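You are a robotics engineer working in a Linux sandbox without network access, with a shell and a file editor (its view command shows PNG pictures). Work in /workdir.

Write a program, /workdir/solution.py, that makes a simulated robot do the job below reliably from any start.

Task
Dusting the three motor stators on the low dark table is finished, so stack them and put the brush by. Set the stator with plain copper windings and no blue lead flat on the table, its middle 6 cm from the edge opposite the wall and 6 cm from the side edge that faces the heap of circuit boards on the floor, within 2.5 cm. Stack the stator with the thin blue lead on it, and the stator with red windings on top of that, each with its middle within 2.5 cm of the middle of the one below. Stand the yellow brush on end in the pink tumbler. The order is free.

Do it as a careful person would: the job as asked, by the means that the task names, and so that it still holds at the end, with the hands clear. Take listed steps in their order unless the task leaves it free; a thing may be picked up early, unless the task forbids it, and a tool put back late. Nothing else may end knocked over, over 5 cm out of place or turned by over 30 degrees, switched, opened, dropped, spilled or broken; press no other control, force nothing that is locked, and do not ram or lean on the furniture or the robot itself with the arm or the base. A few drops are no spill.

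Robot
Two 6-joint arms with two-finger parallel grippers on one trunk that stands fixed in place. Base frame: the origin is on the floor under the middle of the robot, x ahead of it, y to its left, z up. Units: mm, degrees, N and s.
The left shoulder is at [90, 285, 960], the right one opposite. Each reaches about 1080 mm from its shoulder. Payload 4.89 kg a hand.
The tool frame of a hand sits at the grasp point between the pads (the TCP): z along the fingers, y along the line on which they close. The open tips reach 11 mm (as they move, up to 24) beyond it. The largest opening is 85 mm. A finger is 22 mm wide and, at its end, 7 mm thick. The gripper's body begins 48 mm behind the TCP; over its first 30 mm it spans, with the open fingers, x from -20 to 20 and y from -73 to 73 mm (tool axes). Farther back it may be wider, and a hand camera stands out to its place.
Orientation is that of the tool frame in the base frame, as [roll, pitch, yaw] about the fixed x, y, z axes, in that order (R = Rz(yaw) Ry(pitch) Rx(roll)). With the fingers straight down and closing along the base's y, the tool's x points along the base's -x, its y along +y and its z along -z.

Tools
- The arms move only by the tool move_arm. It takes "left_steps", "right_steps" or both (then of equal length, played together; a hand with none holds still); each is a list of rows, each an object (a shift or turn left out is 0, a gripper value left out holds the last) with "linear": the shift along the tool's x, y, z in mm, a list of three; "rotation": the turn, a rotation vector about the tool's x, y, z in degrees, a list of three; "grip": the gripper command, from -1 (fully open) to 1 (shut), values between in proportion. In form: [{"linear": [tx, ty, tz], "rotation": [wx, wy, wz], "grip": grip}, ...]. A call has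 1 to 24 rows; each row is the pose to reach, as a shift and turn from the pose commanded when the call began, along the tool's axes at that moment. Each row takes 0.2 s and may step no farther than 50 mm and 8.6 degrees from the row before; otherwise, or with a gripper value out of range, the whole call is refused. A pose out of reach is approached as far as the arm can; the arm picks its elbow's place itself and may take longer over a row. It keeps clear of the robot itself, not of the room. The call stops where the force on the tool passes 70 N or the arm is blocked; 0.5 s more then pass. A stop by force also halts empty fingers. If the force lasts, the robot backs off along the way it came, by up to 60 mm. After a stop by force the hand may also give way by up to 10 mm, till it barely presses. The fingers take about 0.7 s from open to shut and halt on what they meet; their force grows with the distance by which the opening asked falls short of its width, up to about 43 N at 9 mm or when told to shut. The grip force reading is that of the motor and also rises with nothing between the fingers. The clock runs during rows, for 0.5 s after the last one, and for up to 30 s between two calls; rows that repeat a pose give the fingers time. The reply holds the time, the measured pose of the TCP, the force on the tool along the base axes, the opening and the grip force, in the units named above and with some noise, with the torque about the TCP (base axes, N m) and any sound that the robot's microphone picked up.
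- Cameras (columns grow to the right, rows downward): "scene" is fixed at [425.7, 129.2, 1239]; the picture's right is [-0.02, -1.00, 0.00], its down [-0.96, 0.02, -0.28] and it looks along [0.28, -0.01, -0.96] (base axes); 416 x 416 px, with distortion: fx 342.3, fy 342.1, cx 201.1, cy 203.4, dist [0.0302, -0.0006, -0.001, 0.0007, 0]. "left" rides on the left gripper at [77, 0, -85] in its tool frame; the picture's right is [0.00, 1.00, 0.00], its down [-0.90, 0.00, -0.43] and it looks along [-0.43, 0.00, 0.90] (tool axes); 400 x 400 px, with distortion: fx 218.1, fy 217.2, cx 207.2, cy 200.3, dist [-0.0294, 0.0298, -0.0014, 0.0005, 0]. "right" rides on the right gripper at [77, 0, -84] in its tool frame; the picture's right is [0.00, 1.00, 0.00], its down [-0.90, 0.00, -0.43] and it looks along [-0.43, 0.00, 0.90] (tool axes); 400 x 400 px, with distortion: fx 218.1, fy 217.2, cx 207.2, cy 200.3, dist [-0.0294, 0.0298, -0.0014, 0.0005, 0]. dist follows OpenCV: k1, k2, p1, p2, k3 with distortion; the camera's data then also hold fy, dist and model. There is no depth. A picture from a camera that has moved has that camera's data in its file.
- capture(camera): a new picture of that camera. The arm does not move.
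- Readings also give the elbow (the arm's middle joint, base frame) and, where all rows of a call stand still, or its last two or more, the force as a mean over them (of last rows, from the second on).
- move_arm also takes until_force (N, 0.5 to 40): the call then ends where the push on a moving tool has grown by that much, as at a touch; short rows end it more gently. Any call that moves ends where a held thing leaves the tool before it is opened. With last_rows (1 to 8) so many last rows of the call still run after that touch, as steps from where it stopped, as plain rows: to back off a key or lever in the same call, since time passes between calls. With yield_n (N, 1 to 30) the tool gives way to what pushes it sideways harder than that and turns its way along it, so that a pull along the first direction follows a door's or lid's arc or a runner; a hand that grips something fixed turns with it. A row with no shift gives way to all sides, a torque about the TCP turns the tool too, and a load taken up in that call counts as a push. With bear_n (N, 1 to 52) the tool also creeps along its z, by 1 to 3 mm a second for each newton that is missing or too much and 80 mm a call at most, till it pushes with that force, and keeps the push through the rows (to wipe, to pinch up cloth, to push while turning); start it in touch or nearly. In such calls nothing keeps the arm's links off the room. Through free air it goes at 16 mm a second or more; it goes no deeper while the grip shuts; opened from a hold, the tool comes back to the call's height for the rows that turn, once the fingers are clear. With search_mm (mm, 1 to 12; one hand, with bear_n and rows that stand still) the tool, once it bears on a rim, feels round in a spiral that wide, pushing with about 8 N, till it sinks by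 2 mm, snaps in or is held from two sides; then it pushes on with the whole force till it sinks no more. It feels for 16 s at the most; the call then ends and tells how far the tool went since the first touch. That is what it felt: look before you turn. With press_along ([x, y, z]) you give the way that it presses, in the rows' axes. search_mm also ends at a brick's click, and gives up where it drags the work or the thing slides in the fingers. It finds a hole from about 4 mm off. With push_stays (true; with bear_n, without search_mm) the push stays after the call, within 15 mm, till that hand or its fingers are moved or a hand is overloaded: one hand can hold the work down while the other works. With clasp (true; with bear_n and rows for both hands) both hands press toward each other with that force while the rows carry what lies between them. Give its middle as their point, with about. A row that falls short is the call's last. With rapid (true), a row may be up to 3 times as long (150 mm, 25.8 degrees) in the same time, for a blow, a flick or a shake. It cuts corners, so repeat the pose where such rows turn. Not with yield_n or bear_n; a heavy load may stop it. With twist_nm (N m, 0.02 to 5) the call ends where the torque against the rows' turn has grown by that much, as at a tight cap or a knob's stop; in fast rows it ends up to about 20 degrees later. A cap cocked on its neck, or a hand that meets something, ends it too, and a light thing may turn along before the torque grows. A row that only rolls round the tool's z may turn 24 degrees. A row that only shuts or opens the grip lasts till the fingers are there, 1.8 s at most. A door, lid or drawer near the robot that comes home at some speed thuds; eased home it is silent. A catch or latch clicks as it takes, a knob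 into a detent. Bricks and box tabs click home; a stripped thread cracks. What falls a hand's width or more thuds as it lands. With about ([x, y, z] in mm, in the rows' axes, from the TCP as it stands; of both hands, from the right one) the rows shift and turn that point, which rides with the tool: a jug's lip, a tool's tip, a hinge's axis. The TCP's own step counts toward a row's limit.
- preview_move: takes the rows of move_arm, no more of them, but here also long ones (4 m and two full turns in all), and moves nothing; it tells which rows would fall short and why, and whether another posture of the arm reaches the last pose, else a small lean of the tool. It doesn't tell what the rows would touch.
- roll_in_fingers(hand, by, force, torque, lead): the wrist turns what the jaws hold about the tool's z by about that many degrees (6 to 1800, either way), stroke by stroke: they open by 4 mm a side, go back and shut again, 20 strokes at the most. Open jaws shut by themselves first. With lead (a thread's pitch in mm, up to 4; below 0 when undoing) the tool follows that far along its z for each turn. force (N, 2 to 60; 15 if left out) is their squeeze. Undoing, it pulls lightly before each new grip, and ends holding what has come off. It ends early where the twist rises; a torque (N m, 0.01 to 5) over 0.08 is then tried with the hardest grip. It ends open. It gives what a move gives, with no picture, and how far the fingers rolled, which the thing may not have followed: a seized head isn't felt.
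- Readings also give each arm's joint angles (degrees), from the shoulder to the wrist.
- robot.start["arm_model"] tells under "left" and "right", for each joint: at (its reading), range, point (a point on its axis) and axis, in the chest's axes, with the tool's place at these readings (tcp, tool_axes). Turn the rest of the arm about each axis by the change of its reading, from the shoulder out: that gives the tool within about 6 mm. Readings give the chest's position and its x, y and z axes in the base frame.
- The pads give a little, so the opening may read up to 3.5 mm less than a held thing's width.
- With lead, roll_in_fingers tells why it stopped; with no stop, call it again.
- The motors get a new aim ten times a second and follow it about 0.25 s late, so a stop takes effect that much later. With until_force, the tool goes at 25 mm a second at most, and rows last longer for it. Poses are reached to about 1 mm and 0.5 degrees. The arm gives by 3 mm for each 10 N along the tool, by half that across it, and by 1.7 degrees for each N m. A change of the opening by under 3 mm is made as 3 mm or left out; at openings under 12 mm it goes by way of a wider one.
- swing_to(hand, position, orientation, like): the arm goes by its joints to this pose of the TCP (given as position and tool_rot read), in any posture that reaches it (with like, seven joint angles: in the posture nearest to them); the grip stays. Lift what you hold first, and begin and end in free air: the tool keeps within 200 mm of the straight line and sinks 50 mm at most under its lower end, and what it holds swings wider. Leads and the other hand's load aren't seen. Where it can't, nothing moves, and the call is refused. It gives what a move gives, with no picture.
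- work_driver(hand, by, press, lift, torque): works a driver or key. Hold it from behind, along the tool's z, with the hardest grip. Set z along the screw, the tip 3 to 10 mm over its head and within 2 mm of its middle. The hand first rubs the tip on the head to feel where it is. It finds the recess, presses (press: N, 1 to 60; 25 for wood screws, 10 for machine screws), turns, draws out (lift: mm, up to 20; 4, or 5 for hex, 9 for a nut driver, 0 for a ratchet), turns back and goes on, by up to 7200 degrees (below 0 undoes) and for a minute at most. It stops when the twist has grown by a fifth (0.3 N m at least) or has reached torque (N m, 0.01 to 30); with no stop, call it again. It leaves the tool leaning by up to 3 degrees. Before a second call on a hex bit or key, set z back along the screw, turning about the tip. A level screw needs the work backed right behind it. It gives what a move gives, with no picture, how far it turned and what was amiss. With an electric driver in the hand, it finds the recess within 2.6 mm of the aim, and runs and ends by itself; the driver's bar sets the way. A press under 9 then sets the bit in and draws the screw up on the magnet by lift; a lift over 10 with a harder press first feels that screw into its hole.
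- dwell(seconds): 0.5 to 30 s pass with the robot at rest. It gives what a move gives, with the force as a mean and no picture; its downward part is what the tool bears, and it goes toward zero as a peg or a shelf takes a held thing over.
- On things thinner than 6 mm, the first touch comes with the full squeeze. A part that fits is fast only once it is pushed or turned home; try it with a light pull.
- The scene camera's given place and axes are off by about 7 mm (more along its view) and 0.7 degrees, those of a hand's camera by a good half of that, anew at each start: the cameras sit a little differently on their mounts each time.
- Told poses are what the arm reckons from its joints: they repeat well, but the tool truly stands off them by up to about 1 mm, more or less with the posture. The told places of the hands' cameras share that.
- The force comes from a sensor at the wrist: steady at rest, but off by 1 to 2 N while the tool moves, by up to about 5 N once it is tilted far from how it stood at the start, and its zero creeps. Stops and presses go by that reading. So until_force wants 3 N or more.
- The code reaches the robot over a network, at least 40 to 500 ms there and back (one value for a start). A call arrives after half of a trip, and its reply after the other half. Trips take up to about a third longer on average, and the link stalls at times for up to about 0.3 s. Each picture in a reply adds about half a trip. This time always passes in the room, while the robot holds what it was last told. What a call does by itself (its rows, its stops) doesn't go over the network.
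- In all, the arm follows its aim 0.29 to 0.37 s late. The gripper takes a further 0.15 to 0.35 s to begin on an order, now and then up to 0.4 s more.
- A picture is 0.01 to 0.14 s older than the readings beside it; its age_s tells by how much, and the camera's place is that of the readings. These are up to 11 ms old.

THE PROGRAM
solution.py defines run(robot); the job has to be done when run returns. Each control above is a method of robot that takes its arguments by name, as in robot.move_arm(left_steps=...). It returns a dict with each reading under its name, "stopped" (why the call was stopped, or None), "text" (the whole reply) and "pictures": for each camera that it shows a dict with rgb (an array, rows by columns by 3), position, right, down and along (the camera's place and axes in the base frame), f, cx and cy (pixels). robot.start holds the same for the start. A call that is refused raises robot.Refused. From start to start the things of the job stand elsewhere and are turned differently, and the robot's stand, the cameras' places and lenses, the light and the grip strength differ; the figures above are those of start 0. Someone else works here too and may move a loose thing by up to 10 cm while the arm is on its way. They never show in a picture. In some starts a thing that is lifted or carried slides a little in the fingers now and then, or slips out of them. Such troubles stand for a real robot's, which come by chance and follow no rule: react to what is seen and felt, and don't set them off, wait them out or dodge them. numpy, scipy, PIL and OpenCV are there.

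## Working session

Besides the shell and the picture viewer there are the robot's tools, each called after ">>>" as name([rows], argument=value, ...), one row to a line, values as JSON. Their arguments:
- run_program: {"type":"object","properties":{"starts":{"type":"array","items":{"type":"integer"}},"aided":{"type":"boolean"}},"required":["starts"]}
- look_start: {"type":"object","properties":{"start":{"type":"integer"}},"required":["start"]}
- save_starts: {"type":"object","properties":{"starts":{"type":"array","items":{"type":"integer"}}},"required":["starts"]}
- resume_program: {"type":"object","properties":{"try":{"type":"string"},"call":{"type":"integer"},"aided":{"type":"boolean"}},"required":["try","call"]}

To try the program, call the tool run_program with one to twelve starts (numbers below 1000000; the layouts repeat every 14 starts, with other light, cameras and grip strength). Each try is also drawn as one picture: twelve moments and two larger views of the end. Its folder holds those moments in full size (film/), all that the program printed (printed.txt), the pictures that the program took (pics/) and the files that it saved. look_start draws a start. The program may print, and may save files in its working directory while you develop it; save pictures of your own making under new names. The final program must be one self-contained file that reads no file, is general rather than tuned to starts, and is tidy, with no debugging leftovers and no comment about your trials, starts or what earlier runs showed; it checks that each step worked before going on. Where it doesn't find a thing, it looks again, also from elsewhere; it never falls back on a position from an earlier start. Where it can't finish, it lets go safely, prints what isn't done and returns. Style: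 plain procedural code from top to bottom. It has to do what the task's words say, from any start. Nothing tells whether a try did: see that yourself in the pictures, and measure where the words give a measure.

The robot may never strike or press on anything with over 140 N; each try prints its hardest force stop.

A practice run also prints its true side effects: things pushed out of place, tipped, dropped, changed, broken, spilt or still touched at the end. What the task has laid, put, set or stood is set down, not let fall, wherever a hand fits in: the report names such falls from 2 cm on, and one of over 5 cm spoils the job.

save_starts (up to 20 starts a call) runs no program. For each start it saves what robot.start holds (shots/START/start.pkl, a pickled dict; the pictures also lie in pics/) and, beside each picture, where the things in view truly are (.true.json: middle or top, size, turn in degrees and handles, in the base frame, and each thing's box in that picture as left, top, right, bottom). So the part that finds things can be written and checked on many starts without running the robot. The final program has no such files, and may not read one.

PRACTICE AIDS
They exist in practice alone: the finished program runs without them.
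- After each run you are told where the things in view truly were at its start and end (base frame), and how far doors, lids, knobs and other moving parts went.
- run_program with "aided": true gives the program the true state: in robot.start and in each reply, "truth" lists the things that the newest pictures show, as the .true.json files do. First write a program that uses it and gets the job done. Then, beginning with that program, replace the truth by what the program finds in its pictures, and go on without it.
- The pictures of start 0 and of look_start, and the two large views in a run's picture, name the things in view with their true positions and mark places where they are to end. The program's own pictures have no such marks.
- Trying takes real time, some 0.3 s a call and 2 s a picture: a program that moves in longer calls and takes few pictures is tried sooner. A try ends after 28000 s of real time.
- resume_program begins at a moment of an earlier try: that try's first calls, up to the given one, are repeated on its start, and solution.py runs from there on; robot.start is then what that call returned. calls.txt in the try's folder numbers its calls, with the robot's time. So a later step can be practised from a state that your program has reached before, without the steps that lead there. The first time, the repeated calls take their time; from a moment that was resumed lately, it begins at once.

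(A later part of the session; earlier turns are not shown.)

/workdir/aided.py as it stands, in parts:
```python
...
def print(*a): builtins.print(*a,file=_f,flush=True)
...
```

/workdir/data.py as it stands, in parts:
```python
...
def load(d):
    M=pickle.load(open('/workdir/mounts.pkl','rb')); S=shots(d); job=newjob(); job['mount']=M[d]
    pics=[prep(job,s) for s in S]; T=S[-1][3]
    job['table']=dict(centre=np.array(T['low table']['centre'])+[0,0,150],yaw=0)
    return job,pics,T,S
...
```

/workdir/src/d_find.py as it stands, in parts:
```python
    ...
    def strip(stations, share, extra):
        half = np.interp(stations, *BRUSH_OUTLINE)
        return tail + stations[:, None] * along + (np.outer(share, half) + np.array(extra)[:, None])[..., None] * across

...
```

>>> run_program(starts=[9,100,101,102,103,104,105,106,107,108,109,110], aided=true)

```text
start 9: the program ran to its end; ended at 372 s after 198 calls; force stops 0; side effects: none; picture: runs/013_start9/film.png
truly, at the start (base frame, mm): copper stator middle [538.0, 19.0, 326.0], turned -78.0 degrees; low table middle [682.0, 190.0, 150.0], turned -90.0 degrees; stator with a blue lead middle [687.0, 51.0, 324.0], turned -98.0 degrees; red stator middle [675.0, 271.0, 319.0], turned -128.0 degrees; yellow brush middle [494.0, 183.0, 305.0], turned 12.0 degrees; pink tumbler middle [820.0, 30.0, 349.0], turned -90.0 degrees; adapter cord middle [878.0, -16.0, 391.0]; brown screwdriver middle [666.0, 211.0, 313.0], turned -32.0 degrees; plastic lever middle [618.0, 338.0, 303.0], turned 7.0 degrees; white capacitor middle [558.0, 232.0, 303.0], turned -82.0 degrees; pale blue box capacitor middle [583.0, 231.0, 302.0], turned -38.0 degrees; small red screwdriver middle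 [674.0, 358.0, 306.0], turned 8.0 degrees; ceramic resistor middle [607.0, 218.0, 302.0], turned 2.0 degrees; yellow screwdriver middle [738.0, 278.0, 309.0], turned -45.0 degrees; beige plastic scrap middle [628.0, 206.0, 304.0], turned -70.0 degrees; remote control middle [764.0, 290.0, 311.0], turned -49.0 degrees
truly, at the end (base frame, mm): copper stator middle [540.0, 54.0, 326.0], turned -84.0 degrees; low table middle [682.0, 190.0, 150.0], turned -90.0 degrees; stator with a blue lead middle [526.0, 43.0, 373.0], turned -143.0 degrees; red stator middle [538.0, 51.0, 413.0], turned -143.0 degrees; yellow brush middle [838.0, 27.0, 382.0], turned 163.0 degrees; pink tumbler middle [820.0, 30.0, 349.0], turned -90.0 degrees; plastic lever middle [618.0, 338.0, 303.0], turned 7.0 degrees; small red screwdriver middle [674.0, 358.0, 306.0], turned 8.0 degrees; brown screwdriver middle [666.0, 211.0, 313.0], turned -32.0 degrees; yellow screwdriver middle [738.0, 278.0, 309.0], turned -45.0 degrees; white capacitor middle [558.0, 232.0, 303.0], turned -82.0 degrees; pale blue box capacitor middle [583.0, 231.0, 302.0], turned -38.0 degrees; ceramic resistor middle [607.0, 218.0, 302.0], turned 2.0 degrees

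start 100: the program ran to its end; ended at 385 s after 201 calls; force stops 0; side effects: none; picture: runs/013_start100/film.png
truly, at the start (base frame, mm): copper stator middle [645.0, -7.0, 326.0], turned -56.0 degrees; low table middle [732.0, 140.0, 150.0], turned -90.0 degrees; stator with a blue lead middle [737.0, 1.0, 324.0], turned -98.0 degrees; red stator middle [725.0, 221.0, 319.0], turned -128.0 degrees; yellow brush middle [544.0, 133.0, 305.0], turned 12.0 degrees; pink tumbler middle [870.0, -20.0, 349.0], turned -90.0 degrees; yellow screwdriver middle [788.0, 228.0, 309.0], turned -45.0 degrees; small red screwdriver middle [724.0, 308.0, 306.0], turned 8.0 degrees; plastic lever middle [668.0, 288.0, 303.0], turned 7.0 degrees; remote control middle [814.0, 240.0, 311.0], turned -49.0 degrees; brown screwdriver middle [716.0, 161.0, 313.0], turned -32.0 degrees; small dark blue capacitor middle [648.0, 177.0, 305.0], turned -20.0 degrees; small black capacitor middle [615.0, 193.0, 305.0], turned 60.0 degrees; pale blue box capacitor middle [633.0, 181.0, 302.0], turned -38.0 degrees; ceramic resistor middle [657.0, 168.0, 302.0], turned 2.0 degrees; small black capacitor middle [605.0, 197.0, 303.0], turned -80.0 degrees
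truly, at the end (base frame, mm): copper stator middle [590.0, 1.0, 326.0], turned -56.0 degrees; low table middle [732.0, 140.0, 150.0], turned -90.0 degrees; stator with a blue lead middle [583.0, -11.0, 373.0], turned -128.0 degrees; red stator middle [594.0, -1.0, 413.0], turned -128.0 degrees; yellow brush middle [887.0, -27.0, 382.0], turned 146.0 degrees; pink tumbler middle [870.0, -20.0, 349.0], turned -90.0 degrees; plastic lever middle [668.0, 288.0, 303.0], turned 7.0 degrees; small red screwdriver middle [724.0, 308.0, 306.0], turned 8.0 degrees

start 101: the program ran to its end; ended at 299 s after 178 calls; force stops 0; side effects: none; picture: runs/013_start101/film.png
truly, at the start (base frame, mm): copper stator middle [619.0, -70.0, 326.0], turned 93.0 degrees; low table middle [732.0, 90.0, 150.0], turned -90.0 degrees; stator with a blue lead middle [760.0, -66.0, 324.0], turned -2.0 degrees; red stator middle [725.0, 171.0, 319.0], turned -128.0 degrees; yellow brush middle [544.0, 83.0, 305.0], turned 12.0 degrees; pink tumbler middle [870.0, -70.0, 349.0], turned -90.0 degrees; plastic lever middle [668.0, 238.0, 303.0], turned 7.0 degrees; brown screwdriver middle [716.0, 111.0, 313.0], turned -32.0 degrees; small red screwdriver middle [724.0, 258.0, 306.0], turned 8.0 degrees; white capacitor middle [608.0, 132.0, 303.0], turned -82.0 degrees; pale blue box capacitor middle [633.0, 131.0, 302.0], turned -38.0 degrees; yellow screwdriver middle [788.0, 178.0, 309.0], turned -45.0 degrees; ceramic resistor middle [657.0, 118.0, 302.0], turned 2.0 degrees; beige plastic scrap middle [678.0, 106.0, 304.0], turned -70.0 degrees; adapter cord middle [928.0, -116.0, 391.0]; remote control middle [814.0, 190.0, 311.0], turned -49.0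 degrees
truly, at the end (base frame, mm): copper stator middle [594.0, -53.0, 326.0], turned 92.0 degrees; low table middle [732.0, 90.0, 150.0], turned -90.0 degrees; stator with a blue lead middle [605.0, -41.0, 373.0], turned 43.0 degrees; red stator middle [594.0, -50.0, 413.0], turned -128.0 degrees; yellow brush middle [889.0, -65.0, 382.0], turned -157.0 degrees; pink tumbler middle [870.0, -70.0, 349.0], turned -90.0 degrees

start 102: the program ran to its end; ended at 288 s after 175 calls; force stops 0; side effects: none; picture: runs/013_start102/film.png
truly, at the start (base frame, mm): copper stator middle [633.0, 17.0, 326.0], turned 105.0 degrees; low table middle [732.0, 140.0, 150.0], turned -90.0 degrees; stator with a blue lead middle [737.0, 1.0, 324.0], turned -98.0 degrees; red stator middle [725.0, 221.0, 319.0], turned -128.0 degrees; yellow brush middle [544.0, 133.0, 305.0], turned 12.0 degrees; pink tumbler middle [870.0, -20.0, 349.0], turned -90.0 degrees; brown screwdriver middle [716.0, 161.0, 313.0], turned -32.0 degrees; plastic lever middle [668.0, 288.0, 303.0], turned 7.0 degrees; adapter cord middle [928.0, -66.0, 391.0]; small red screwdriver middle [724.0, 308.0, 306.0], turned 8.0 degrees; yellow screwdriver middle [788.0, 228.0, 309.0], turned -45.0 degrees; white capacitor middle [608.0, 182.0, 303.0], turned -82.0 degrees; pale blue box capacitor middle [633.0, 181.0, 302.0], turned -38.0 degrees; ceramic resistor middle [657.0, 168.0, 302.0], turned 2.0 degrees; beige plastic scrap middle [678.0, 156.0, 304.0], turned -70.0 degrees; adapter plug middle [935.0, 50.0, 880.0], turned -90.0 degrees
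truly, at the end (base frame, mm): copper stator middle [592.0, -1.0, 326.0], turned 104.0 degrees; low table middle [732.0, 140.0, 150.0], turned -90.0 degrees; stator with a blue lead middle [582.0, -10.0, 373.0], turned -128.0 degrees; red stator middle [592.0, 2.0, 413.0], turned -128.0 degrees; yellow brush middle [887.0, -29.0, 382.0], turned 147.0 degrees; pink tumbler middle [870.0, -20.0, 349.0], turned -90.0 degrees; plastic lever middle [668.0, 288.0, 303.0], turned 7.0 degrees; small red screwdriver middle [724.0, 308.0, 306.0], turned 8.0 degrees

start 103: the program ran to its end; ended at 310 s after 175 calls; force stops 0; side effects: none; picture: runs/013_start103/film.png
truly, at the start (base frame, mm): copper stator middle [567.0, -17.0, 326.0], turned 151.0 degrees; low table middle [682.0, 140.0, 150.0], turned -90.0 degrees; stator with a blue lead middle [687.0, 1.0, 324.0], turned -98.0 degrees; red stator middle [675.0, 221.0, 319.0], turned -128.0 degrees; yellow brush middle [494.0, 133.0, 305.0], turned 12.0 degrees; pink tumbler middle [820.0, -20.0, 349.0], turned -90.0 degrees; plastic lever middle [618.0, 288.0, 303.0], turned 7.0 degrees; brown screwdriver middle [666.0, 161.0, 313.0], turned -32.0 degrees; small red screwdriver middle [674.0, 308.0, 306.0], turned 8.0 degrees; yellow screwdriver middle [738.0, 228.0, 309.0], turned -45.0 degrees; small dark blue capacitor middle [598.0, 177.0, 305.0], turned -20.0 degrees; pale blue box capacitor middle [583.0, 181.0, 302.0], turned -38.0 degrees; white capacitor middle [558.0, 182.0, 303.0], turned -82.0 degrees; small dark blue capacitor middle [575.0, 173.0, 303.0], turned -15.0 degrees; small black capacitor middle [577.0, 165.0, 303.0], turned 7.0 degrees; ceramic resistor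 middle [607.0, 168.0, 302.0], turned 2.0 degrees
truly, at the end (base frame, mm): copper stator middle [544.0, -5.0, 326.0], turned 152.0 degrees; low table middle [682.0, 140.0, 150.0], turned -90.0 degrees; stator with a blue lead middle [532.0, -17.0, 373.0], turned -128.0 degrees; red stator middle [542.0, -7.0, 413.0], turned -128.0 degrees; yellow brush middle [837.0, -29.0, 382.0], turned 160.0 degrees; pink tumbler middle [819.0, -20.0, 349.0], turned -90.0 degrees; plastic lever middle [618.0, 288.0, 303.0], turned 7.0 degrees; small red screwdriver middle [674.0, 308.0, 306.0], turned 8.0 degrees; yellow screwdriver middle [738.0, 228.0, 309.0], turned -45.0 degrees; brown screwdriver middle [666.0, 161.0, 313.0], turned -32.0 degrees

start 104: the program ran to its end; ended at 301 s after 177 calls; force stops 0; side effects: none; picture: runs/013_start104/film.png
truly, at the start (base frame, mm): copper stator middle [621.0, -24.0, 326.0], turned -171.0 degrees; low table middle [732.0, 140.0, 150.0], turned -90.0 degrees; stator with a blue lead middle [737.0, 1.0, 324.0], turned -98.0 degrees; red stator middle [725.0, 221.0, 319.0], turned -128.0 degrees; yellow brush middle [544.0, 133.0, 305.0], turned 12.0 degrees; pink tumbler middle [889.0, -20.0, 349.0], turned 69.0 degrees; brown screwdriver middle [716.0, 161.0, 313.0], turned -32.0 degrees; small black capacitor middle [623.0, 189.0, 305.0], turned -16.0 degrees; small dark blue capacitor middle [648.0, 177.0, 305.0], turned -20.0 degrees; plastic lever middle [668.0, 288.0, 303.0], turned 7.0 degrees; pale blue box capacitor middle [633.0, 181.0, 302.0], turned -38.0 degrees; white capacitor middle [608.0, 182.0, 303.0], turned -82.0 degrees; small dark blue capacitor middle [625.0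, 173.0, 303.0], turned -15.0 degrees; small black capacitor middle [627.0, 165.0, 303.0], turned 7.0 degrees; ceramic resistor middle [657.0, 168.0, 302.0], turned 2.0 degrees; yellow screwdriver middle [788.0, 228.0, 309.0], turned -45.0 degrees
truly, at the end (base frame, mm): copper stator middle [593.0, -2.0, 326.0], turned -172.0 degrees; low table middle [732.0, 140.0, 150.0], turned -90.0 degrees; stator with a blue lead middle [582.0, -15.0, 372.0], turned -128.0 degrees; red stator middle [593.0, -6.0, 413.0], turned -128.0 degrees; yellow brush middle [888.0, -19.0, 384.0], turned 140.0 degrees; pink tumbler middle [889.0, -20.0, 349.0], turned 69.0 degrees; plastic lever middle [668.0, 288.0, 303.0], turned 7.0 degrees; small red screwdriver middle [724.0, 308.0, 306.0], turned 8.0 degrees

start 105: the program ran to its end; ended at 315 s after 175 calls; force stops 0; side effects: none; picture: runs/013_start105/film.png
truly, at the start (base frame, mm): copper stator middle [570.0, 29.0, 326.0], turned -171.0 degrees; low table middle [681.0, 140.0, 150.0], turned -90.0 degrees; stator with a blue lead middle [687.0, 1.0, 324.0], turned -98.0 degrees; red stator middle [675.0, 221.0, 319.0], turned -128.0 degrees; yellow brush middle [494.0, 133.0, 305.0], turned 12.0 degrees; pink tumbler middle [776.0, -26.0, 349.0], turned -163.0 degrees; brown screwdriver middle [666.0, 161.0, 313.0], turned -32.0 degrees; plastic lever middle [618.0, 289.0, 303.0], turned 7.0 degrees; yellow screwdriver middle [738.0, 228.0, 309.0], turned -45.0 degrees; small red screwdriver middle [674.0, 308.0, 306.0], turned 8.0 degrees; small dark blue capacitor middle [598.0, 177.0, 305.0], turned -20.0 degrees; pale blue box capacitor middle [583.0, 181.0, 302.0],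 turned -38.0 degrees; small black capacitor middle [555.0, 197.0, 303.0], turned -80.0 degrees; ceramic resistor middle [607.0, 168.0, 302.0], turned 2.0 degrees; small dark blue capacitor middle [575.0, 173.0, 303.0], turned -15.0 degrees; white capacitor middle [558.0, 182.0, 303.0], turned -82.0 degrees
truly, at the end (base frame, mm): copper stator middle [547.0, -1.0, 326.0], turned -172.0 degrees; low table middle [682.0, 140.0, 150.0], turned -90.0 degrees; stator with a blue lead middle [538.0, -11.0, 373.0], turned -128.0 degrees; red stator middle [548.0, -1.0, 413.0], turned -128.0 degrees; yellow brush middle [794.0, -30.0, 381.0], turned 158.0 degrees; pink tumbler middle [776.0, -26.0, 349.0], turned -163.0 degrees; plastic lever middle [618.0, 289.0, 303.0], turned 7.0 degrees; small red screwdriver middle [674.0, 308.0, 306.0], turned 8.0 degrees; yellow screwdriver middle [738.0, 228.0, 309.0], turned -45.0 degrees; brown screwdriver middle [666.0, 161.0, 313.0], turned -32.0 degrees

start 106: the program ran to its end; ended at 423 s after 199 calls; force stops 0; side effects: none; picture: runs/013_start106/film.png
truly, at the start (base frame, mm): copper stator middle [643.0, 25.0, 326.0], turned -106.0 degrees; low table middle [731.0, 190.0, 150.0], turned -90.0 degrees; stator with a blue lead middle [737.0, 51.0, 324.0], turned -98.0 degrees; red stator middle [725.0, 271.0, 319.0], turned -128.0 degrees; yellow brush middle [544.0, 183.0, 305.0], turned 12.0 degrees; pink tumbler middle [870.0, 30.0, 349.0], turned -90.0 degrees; brown screwdriver middle [716.0, 211.0, 313.0], turned -32.0 degrees; plastic lever middle [668.0, 339.0, 303.0], turned 7.0 degrees; small red screwdriver middle [724.0, 358.0, 306.0], turned 8.0 degrees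; white capacitor middle [608.0, 232.0, 303.0], turned -82.0 degrees; pale blue box capacitor middle [633.0, 231.0, 302.0], turned -38.0 degrees; yellow screwdriver middle [788.0, 278.0, 309.0], turned -45.0 degrees; ceramic resistor middle [657.0, 218.0, 302.0], turned 2.0 degrees; beige plastic scrap middle [678.0, 206.0, 304.0], turned -70.0 degrees; remote control middle [814.0, 290.0, 311.0], turned -49.0 degrees; adapter cord middle [928.0, -16.0, 391.0]
truly, at the end (base frame, mm): copper stator middle [592.0, 53.0, 326.0], turned -108.0 degrees; low table middle [732.0, 191.0, 150.0], turned -90.0 degrees; stator with a blue lead middle [582.0, 39.0, 373.0], turned -128.0 degrees; red stator middle [592.0, 50.0, 413.0], turned -128.0 degrees; yellow brush middle [887.0, 21.0, 382.0], turned 164.0 degrees; pink tumbler middle [870.0, 30.0, 349.0], turned -90.0 degrees; plastic lever middle [668.0, 339.0, 303.0], turned 7.0 degrees; small red screwdriver middle [724.0, 358.0, 306.0], turned 8.0 degrees; brown screwdriver middle [716.0, 211.0, 313.0], turned -32.0 degrees; white capacitor middle [608.0, 232.0, 303.0], turned -82.0 degrees; yellow screwdriver middle [788.0, 278.0, 309.0], turned -45.0 degrees; pale blue box capacitor middle [633.0, 231.0, 302.0], turned -38.0 degrees

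start 107: the program ran to its end; ended at 361 s after 205 calls; force stops 0; side effects: none; picture: runs/013_start107/film.png
truly, at the start (base frame, mm): copper stator middle [538.0, 19.0, 326.0], turned -78.0 degrees; low table middle [681.0, 190.0, 150.0], turned -90.0 degrees; stator with a blue lead middle [687.0, 51.0, 324.0], turned -98.0 degrees; red stator middle [675.0, 271.0, 319.0], turned -128.0 degrees; yellow brush middle [494.0, 183.0, 305.0], turned 12.0 degrees; pink tumbler middle [820.0, 30.0, 349.0], turned -90.0 degrees; brown screwdriver middle [666.0, 211.0, 313.0], turned -32.0 degrees; yellow screwdriver middle [738.0, 278.0, 309.0], turned -45.0 degrees; plastic lever middle [618.0, 339.0, 303.0], turned 7.0 degrees; small red screwdriver middle [674.0, 358.0, 306.0], turned 8.0 degrees; pale blue box capacitor middle [583.0, 231.0, 302.0], turned -38.0 degrees; ceramic resistor middle [607.0, 218.0, 302.0], turned 2.0 degrees; white capacitor middle [558.0, 232.0, 303.0], turned -82.0 degrees; beige plastic scrap middle [628.0, 206.0, 304.0], turned -70.0 degrees; adapter cord middle [878.0, -16.0, 391.0]; remote control middle [764.0, 290.0, 311.0], turned -49.0 degrees
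truly, at the end (base frame, mm): copper stator middle [541.0, 52.0, 326.0], turned -76.0 degrees; low table middle [681.0, 191.0, 150.0], turned -90.0 degrees; stator with a blue lead middle [532.0, 39.0, 373.0], turned -128.0 degrees; red stator middle [542.0, 51.0, 413.0], turned -128.0 degrees; yellow brush middle [838.0, 24.0, 382.0], turned 163.0 degrees; pink tumbler middle [820.0, 30.0, 349.0], turned -90.0 degrees; plastic lever middle [618.0, 339.0, 303.0], turned 7.0 degrees; small red screwdriver middle [674.0, 358.0, 306.0], turned 8.0 degrees; brown screwdriver middle [666.0, 211.0, 313.0], turned -32.0 degrees; yellow screwdriver middle [738.0, 278.0, 309.0], turned -45.0 degrees; white capacitor middle [558.0, 232.0, 303.0], turned -82.0 degrees; pale blue box capacitor middle [583.0, 231.0, 302.0], turned -38.0 degrees; ceramic resistor middle [607.0, 218.0, 302.0], turned 2.0 degrees

start 108: the program ran to its end; ended at 301 s after 177 calls; force stops 0; side effects: none; picture: runs/013_start108/film.png
truly, at the start (base frame, mm): copper stator middle [634.0, 4.0, 326.0], turned 5.0 degrees; low table middle [732.0, 140.0, 150.0], turned -90.0 degrees; stator with a blue lead middle [737.0, 1.0, 324.0], turned -98.0 degrees; red stator middle [725.0, 221.0, 319.0], turned -128.0 degrees; yellow brush middle [544.0, 133.0, 305.0], turned 12.0 degrees; pink tumbler middle [870.0, -20.0, 349.0], turned -90.0 degrees; white plastic scrap middle [562.0, 41.0, 301.0], turned -80.0 degrees; brown screwdriver middle [716.0, 161.0, 313.0], turned -32.0 degrees; adapter cord middle [928.0, -66.0, 391.0]; white capacitor middle [608.0, 182.0, 303.0], turned -82.0 degrees; plastic lever middle [668.0, 288.0, 303.0], turned 7.0 degrees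; pale blue box capacitor middle [633.0, 181.0, 302.0], turned -38.0 degrees; small dark blue capacitor middle [648.0, 177.0, 305.0], turned -20.0 degrees; small dark blue capacitor middle [625.0, 173.0, 303.0], turned -15.0 degrees; small black capacitor middle [627.0, 165.0, 303.0], turned 7.0 degrees; ceramic resistor middle [657.0, 168.0, 302.0], turned 2.0 degrees
truly, at the end (base frame, mm): copper stator middle [590.0, 1.0, 326.0], turned 4.0 degrees; low table middle [732.0, 140.0, 150.0], turned -90.0 degrees; stator with a blue lead middle [583.0, -10.0, 373.0], turned -128.0 degrees; red stator middle [593.0, 0.0, 413.0], turned -128.0 degrees; yellow brush middle [886.0, -29.0, 382.0], turned 146.0 degrees; pink tumbler middle [870.0, -20.0, 349.0], turned -90.0 degrees; plastic lever middle [668.0, 288.0, 303.0], turned 7.0 degrees; small red screwdriver middle [724.0, 308.0, 306.0], turned 8.0 degrees

start 109: the program ran to its end; ended at 349 s after 201 calls; force stops 0; side effects: none; picture: runs/013_start109/film.png
truly, at the start (base frame, mm): copper stator middle [635.0, -10.0, 326.0], turned 140.0 degrees; low table middle [732.0, 140.0, 150.0], turned -90.0 degrees; stator with a blue lead middle [737.0, 1.0, 324.0], turned -98.0 degrees; red stator middle [725.0, 221.0, 319.0], turned -128.0 degrees; yellow brush middle [544.0, 133.0, 305.0], turned 12.0 degrees; pink tumbler middle [852.0, -20.0, 349.0], turned 170.0 degrees; small red screwdriver middle [724.0, 308.0, 306.0], turned 8.0 degrees; yellow screwdriver middle [788.0, 228.0, 309.0], turned -45.0 degrees; plastic lever middle [668.0, 288.0, 303.0], turned 7.0 degrees; remote control middle [814.0, 240.0, 311.0], turned -49.0 degrees; brown screwdriver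 middle [716.0, 161.0, 313.0], turned -32.0 degrees; small dark blue capacitor middle [648.0, 177.0, 305.0], turned -20.0 degrees; small black capacitor middle [623.0, 189.0, 305.0], turned -16.0 degrees; small black capacitor middle [605.0, 197.0, 303.0], turned -80.0 degrees; pale blue box capacitor middle [633.0, 181.0, 302.0], turned -38.0 degrees; ceramic resistor middle [657.0, 168.0, 302.0], turned 2.0 degrees
truly, at the end (base frame, mm): copper stator middle [586.0, 4.0, 326.0], turned 136.0 degrees; low table middle [732.0, 140.0, 150.0], turned -90.0 degrees; stator with a blue lead middle [575.0, 0.0, 373.0], turned -143.0 degrees; red stator middle [589.0, 8.0, 413.0], turned -143.0 degrees; yellow brush middle [870.0, -27.0, 382.0], turned 161.0 degrees; pink tumbler middle [852.0, -20.0, 349.0], turned 170.0 degrees; plastic lever middle [668.0, 288.0, 303.0], turned 7.0 degrees; small red screwdriver middle [724.0, 308.0, 306.0], turned 8.0 degrees

start 110: the program ran to its end; ended at 303 s after 175 calls; force stops 0; side effects: none; picture: runs/013_start110/film.png
truly, at the start (base frame, mm): copper stator middle [589.0, 75.0, 326.0], turned -107.0 degrees; low table middle [682.0, 140.0, 150.0], turned -90.0 degrees; stator with a blue lead middle [687.0, 1.0, 324.0], turned -98.0 degrees; red stator middle [675.0, 221.0, 319.0], turned -128.0 degrees; yellow brush middle [494.0, 133.0, 305.0], turned 12.0 degrees; pink tumbler middle [815.0, -10.0, 349.0], turned -89.0 degrees; adapter cord middle [878.0, -66.0, 391.0]; plastic lever middle [618.0, 288.0, 303.0], turned 7.0 degrees; small red screwdriver middle [674.0, 308.0, 306.0], turned 8.0 degrees; brown screwdriver middle [666.0, 161.0, 313.0], turned -32.0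 degrees; yellow screwdriver middle [738.0, 228.0, 309.0], turned -45.0 degrees; small dark blue capacitor middle [598.0, 177.0, 305.0], turned -20.0 degrees; pale blue box capacitor middle [583.0, 181.0, 302.0], turned -38.0 degrees; white capacitor middle [558.0, 182.0, 303.0], turned -82.0 degrees; small dark blue capacitor middle [575.0, 173.0, 303.0], turned -15.0 degrees; ceramic resistor middle [607.0, 168.0, 302.0], turned 2.0 degrees
truly, at the end (base frame, mm): copper stator middle [541.0, 0.0, 326.0], turned -108.0 degrees; low table middle [682.0, 140.0, 150.0], turned -90.0 degrees; stator with a blue lead middle [534.0, -14.0, 373.0], turned -128.0 degrees; red stator middle [547.0, -5.0, 413.0], turned -128.0 degrees; yellow brush middle [832.0, -16.0, 382.0], turned 161.0 degrees; pink tumbler middle [814.0, -10.0, 349.0], turned -89.0 degrees; plastic lever middle [618.0, 288.0, 303.0], turned 7.0 degrees; small red screwdriver middle [674.0, 308.0, 306.0], turned 8.0 degrees; yellow screwdriver middle [738.0, 228.0, 309.0], turned -45.0 degrees; brown screwdriver middle [666.0, 161.0, 313.0], turned -32.0 degrees
```

```bash
cd /workdir; cat > summ.py <<'EOF'
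import sys,re,glob,pickle,numpy as np
num=lambda s:[float(v) for v in re.findall(r'-?\d+\.?\d*',s)]
M={}
def rec(k,v): M.setdefault(k,[]).append(v)
for d in sorted(glob.glob(sys.argv[1]),key=lambda s:int(s.split('start')[1])):
    ev=[]
    for l in open(d+'/notes.txt'):
        w=l.split()[0] if l.strip() else ''; v=num(l)
        if w=='scene':
            rec('rim',v[3]); rec('stand' if v[4]>0.5 else 'notstand',v[4])
            if v[4]<0.5 and 'None' not in l[:70]: rec('lying',v[10])
            for k,s in re.findall(r'\((red|blue|copper) ([^)]*)\)',l):
                s=num(s); rec(k+' radius',s[3]); rec(k+' score',s[4]); rec(k+' redness',s[5]); rec(k+' blueness',s[6])
        elif w in('hover','around','below'):
            if 'None' in l: ev.append(w+' None')
            else: rec(w,np.hypot(v[0],v[1]))
        elif w=='inspect': rec('inspect score',v[3]); rec('inspect margin',v[-1]); rec('inspect z '+l.split()[1],v[2])
        elif w=='slide':
            rec('slide fit',v[-1])
            if np.hypot(v[3],v[5])>6: ev.append('slide %.0f,%.0f'%(v[3],v[5]))
        elif w=='held': rec('held cost',v[3]); ev.append('held %.0f/%.0f'%(v[0],v[2]))
        elif w=='look': rec('look off',np.hypot(v[0],v[1])); rec('look score',v[3])
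        elif w=='hidden': rec('handle',v[0]); rec('head',v[1])
        elif l.startswith('brush hover'): rec('bh shift',max(map(abs,v[:3]))); rec('bh score',v[3])
        elif w=='plan':
            rec('plan cost',v[0])
        elif w=='down':
            if 'None' in l: ev.append('down None')
            else: rec('down dz',v[5]-v[2])
    log=pickle.load(open(d+'/log.pkl','rb'))
    ev+=['%d:%s'%(i,r['stopped'].split('): ')[-1][:28]) for i,(n,k,r) in enumerate(log) if r.get('stopped') and 'as much as' not in r['stopped']]
    print(d[5:],len(log),'; '.join(ev),open(d+'/printed.txt').read().strip())
print('; '.join('%s %.2f..%.2f'%(k,min(v),max(v)) for k,v in sorted(M.items())))
EOF
python3 summ.py 'runs/013_*'
```

```text
013_start9 199 held 32/59; hover None 
013_start100 202 held 32/50 
013_start101 179 held 34/52 
013_start102 176 held 30/51 
013_start103 176 held 33/55; slide -3,10 
013_start104 178 held 32/44 
013_start105 176 held 32/55 
013_start106 200 held 30/56; hover None; slide 4,-6 
013_start107 206 held 30/61; down None; 74:the held thing left the tool 
013_start108 178 held 32/50 
013_start109 202 held 30/51; hover None; slide 7,-10 
013_start110 176 held 35/52 
around 0.10..10.06; below 0.22..3.31; bh score 0.83..0.87; bh shift 2.40..5.00; blue blueness 0.19..1.51; blue radius 26.60..27.50; blue redness 0.02..0.04; blue score 0.62..0.69; copper blueness 0.00..0.07; copper radius 30.20..31.20; copper redness 0.04..0.07; copper score 0.68..0.79; down dz -1.40..9.50; handle 0.96..0.96; head 0.00..0.00; held cost 0.12..0.51; hover 0.10..6.24; inspect margin 0.17..0.57; inspect score 0.67..0.86; inspect z blue 336.50..339.90; inspect z copper 340.80..346.70; inspect z red 332.00..335.70; look off 0.00..5.66; look score 0.57..0.62; lying 0.79..0.83; notstand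 0.00..0.02; plan cost 0.00..167.00; red blueness 0.00..0.23; red radius 27.70..28.70; red redness 0.19..0.21; red score 0.70..0.82; rim 0.66..0.76; slide fit 0.59..0.86; stand 1.00..1.00
```

```bash
cd /workdir; grep -H '^plan' runs/013_*/notes.txt runs/012_*/notes.txt | awk '$3>30' | cut -c6-140; echo; for s in 103 106 107 109; do echo == $s; grep -v '^scene\|^brush\|^held\|^look\|^in \|^hidden' runs/013_start$s/notes.txt | cut -c1-90 | sed 's/stopped in row.*//' | tr '\n' '|'; echo; done; grep -H '^hover' runs/01[23]_*/notes.txt | tr -d '[]' | awk '($2*$2+$3*$3)>20'
```

```text
013_start101/notes.txt:plan right 62.0 [745.6 -66.0 332.0] [180.0 0.0 178.0] 78 [658.0 5.8 377.0] 345.0 43.0
013_start105/notes.txt:plan left 167.0 [693.3 24.9 332.0] [-180.0 -24.0 -98.0] 78 [605.6 75.0 437.0] 405.0 52.0
013_start109/notes.txt:plan left 37.5 [649.0 45.6 332.0] [180.0 0.0 -44.0] 84 [590.8 -0.7 377.0] 345.0 -224.0
013_start109/notes.txt:plan left 70.7 [740.5 22.6 332.0] [-180.0 -24.0 -98.0] 70 [660.0 61.3 377.0] 345.0 37.0
012_start11/notes.txt:plan left 62.7 [740.3 24.2 332.0] [-180.0 -24.0 -98.0] 70 [651.3 77.3 377.0] 345.0 52.0
012_start3/notes.txt:plan right 44.9 [746.5 -62.1 332.0] [180.0 0.0 178.0] 78 [654.1 11.5 377.0] 345.0 43.0
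012_start7/notes.txt:plan left 168.8 [682.1 15.3 332.0] [180.0 0.0 172.0] 78 [592.4 55.5 377.0] 345.0 52.0
012_start7/notes.txt:plan left 142.0 [692.3 25.5 332.0] [-180.0 -24.0 -96.0] 78 [601.0 71.9 377.0] 345.0 54.0

== 103
inspect copper [565.5 -16.8 343.4] 0.81 300.0 62 0.32|plan left 0.00 [565.5 -16.8 332.0] [180.0 0.0 -118.0] 84 [541.7 -1.7 377.0] 345.0 62.0|hover [-2.2 0.5 0.0]|around [-1.0 -0.3 0.0]|slide [5.8 0.0 -16.1] [0.0 0.0 0.2] 0.76|slide [5.8 0.0 -16.1] [-2.8 0.0 5.2] 0.78|down [540.5 -4.2 337.2] [540.3 -4.5 336.9] |inspect blue [689.8 13.5 337.2] 0.74 300.0 82 0.39|plan left 5.84 [689.8 13.5 332.0] [-180.0 0.0 -98.0] 78 [594.5 62.7 377.0] 345.0 52.0|hover [-1.6 -1.4 0.0]|around [2.4 7.9 0.0]|slide [9.0 0.0 -15.9] [-1.1 0.0 1.9] 0.75|slide [9.0 0.0 -15.9] [-3.4 0.0 10.0] 0.70|below [0.2 -0.1 0.0]|down [539.7 -7.9 390.0] [539.7 -7.3 389.3] |inspect red [675.6 219.5 332.0] 0.85 300.0 52 0.55|plan left 4.19 [675.6 219.5 332.0] [-180.0 0.0 -128.0] 78 [593.0 59.9 377.0] 345.0 52.0|hover [-0.9 0.3 0.0]|around [-1.2 -0.5 0.0]|slide [2.6 0.0 -5.1] [0.7 0.0 0.2] 0.82|slide [2.6 0.0 -5.1] [1.6 0.0 -0.9] 0.81|below [0.4 0.8 0.0]|down [540.5 -7.0 425.0] [541.2 -7.1 427.0] |
== 106
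inspect copper [641.9 23.9 346.0] 0.78 300.0 74 0.22|plan left 4.21 [641.9 23.9 332.0] [-180.0 0.0 -106.0] 84 [591.0 50.0 377.0] 345.0 74.0|hover None|inspect copper [626.4 106.0 345.6] 0.79 300.0 72 0.30|plan left 0.00 [626.4 106.0 332.0] [-180.0 0.0 -108.0] 84 [591.0 50.0 377.0] 345.0 72.0|hover [-0.6 -0.0 0.0]|around [-0.7 -0.5 0.0]|slide [5.5 0.0 -17.9] [3.8 0.0 -6.0] 0.78|slide [5.5 0.0 -17.9] [0.2 0.0 0.3] 0.81|down [591.0 50.0 332.0] [590.8 50.3 331.8] |inspect blue [739.6 65.4 338.2] 0.72 300.0 82 0.42|plan left 6.22 [739.6 65.4 332.0] [-180.0 0.0 -98.0] 78 [642.9 118.5 377.0] 345.0 52.0|hover [-1.4 -0.7 0.0]|around [-0.1 3.2 0.0]|slide [6.8 0.0 -13.8] [-0.4 0.0 0.9] 0.75|slide [6.8 0.0 -13.8] [1.4 0.0 -0.4] 0.77|below [0.7 0.0 0.0]|down [590.6 50.8 380.0] [590.5 50.6 381.9] |inspect red [724.9 271.4 334.2] 0.86 300.0 52 0.56|plan left 4.11 [724.9 271.4 332.0] [-180.0 0.0 -128.0] 78 [642.3 117.0 377.0] 345.0 52.0|hover [-0.8 0.0 0.0]|around [-0.6 -0.2 0.0]|slide [4.8 0.0 -6.4] [-0.0 0.0 -0.3] 0.84|slide [4.8 0.0 -6.4] [0.0 0.0 -0.2] 0.84|below [1.9 1.2 0.0]|down [591.3 50.4 425.0] [591.5 50.1 427.5] |
== 107
inspect copper [537.7 18.2 344.4] 0.80 300.0 12 0.25|plan left 0.00 [537.7 18.2 332.0] [180.0 0.0 -168.0] 84 [542.4 49.5 377.0] 345.0 12.0|hover [0.1 0.0 0.0]|around [0.5 0.0 0.0]|down None [537.0 18.4 375.1] |inspect copper [540.4 14.1 346.7] 0.80 300.0 14 0.19|plan left 0.00 [540.4 14.1 332.0] [-180.0 0.0 -166.0] 84 [542.4 49.5 377.0] 345.0 14.0|hover [-0.5 -0.3 0.0]|around [1.7 0.0 0.0]|slide [7.0 0.0 -17.5] [0.5 0.0 -0.4] 0.72|slide [7.0 0.0 -17.5] [0.6 0.0 -0.9] 0.80|down [542.4 49.5 332.0] [541.9 49.1 333.9] |inspect blue [690.3 65.3 339.5] 0.73 300.0 82 0.37|plan left 7.28 [690.3 65.3 332.0] [-180.0 0.0 -98.0] 78 [592.3 118.0 377.0] 345.0 52.0|hover [-0.0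 2.7 0.0]|around [3.0 9.6 0.0]|slide [7.7 0.0 -16.0] [-0.6 0.0 0.9] 0.78|slide [7.7 0.0 -16.0] [1.6 0.0 0.4] 0.72|below [1.8 -0.1 0.0]|down [541.2 50.1 380.0] [541.7 50.3 381.1] |inspect red [676.0 271.3 334.5] 0.84 300.0 52 0.50|plan left 4.48 [676.0 271.3 332.0] [-180.0 0.0 -128.0] 78 [593.1 117.9 377.0] 345.0 52.0|hover [-0.4 0.7 0.0]|around [-0.8 0.6 0.0]|slide [3.2 0.0 -6.1] [-0.6 0.0 0.3] 0.83|slide [3.2 0.0 -6.1] [0.7 0.0 1.5] 0.82|below [1.2 0.7 0.0]|down [541.4 50.8 425.0] [541.8 51.2 429.8] |
== 109
inspect copper [633.4 -9.3 343.7] 0.82 300.0 50 0.36|plan left 0.00 [633.4 -9.3 332.0] [-180.0 0.0 -130.0] 84 [590.8 -0.7 377.0] 345.0 50.0|hover None|inspect copper [649.0 45.6 344.1] 0.82 300.0 46 0.39|plan left 37.5 [649.0 45.6 332.0] [180.0 0.0 -44.0] 84 [590.8 -0.7 377.0] 345.0 -224.0|hover [-0.3 0.1 0.0]|around [-0.1 -1.4 0.0]|slide [2.4 0.0 -15.1] [0.9 0.0 -0.9] 0.77|slide [2.4 0.0 -15.1] [6.7 0.0 -9.5] 0.76|down [585.9 3.9 322.5] [585.8 4.4 332.0] |inspect blue [739.2 13.7 338.4] 0.74 300.0 82 0.46|plan left 70.7 [740.5 22.6 332.0] [-180.0 -24.0 -98.0] 70 [660.0 61.3 377.0] 345.0 37.0|hover [-0.3 0.5 0.0]|around [-0.3 3.4 0.0]|slide [12.8 0.0 -6.6] [1.1 0.0 0.7] 0.67|slide [12.8 0.0 -6.6] [0.7 0.0 1.2] 0.71|below [0.7 1.8 0.0]|down [592.0 11.4 380.0] [592.7 11.2 383.0] |inspect red [725.6 220.1 334.6] 0.86 300.0 52 0.53|plan left 1.54 [725.6 220.1 332.0] [-180.0 0.0 -128.0] 78 [654.7 58.9 377.0] 345.0 37.0|hover [-0.6 0.4 0.0]|around [-0.4 -0.1 0.0]|slide [2.3 0.0 -5.2] [0.9 0.0 -0.7] 0.81|slide [2.3 0.0 -5.2] [-0.0 0.0 -0.8] 0.81|below [1.5 0.2 0.0]|down [587.5 7.3 425.0] [588.2 7.3 426.4] |
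runs/013_start100/notes.txt:hover 2.3 5.8 0.0
```

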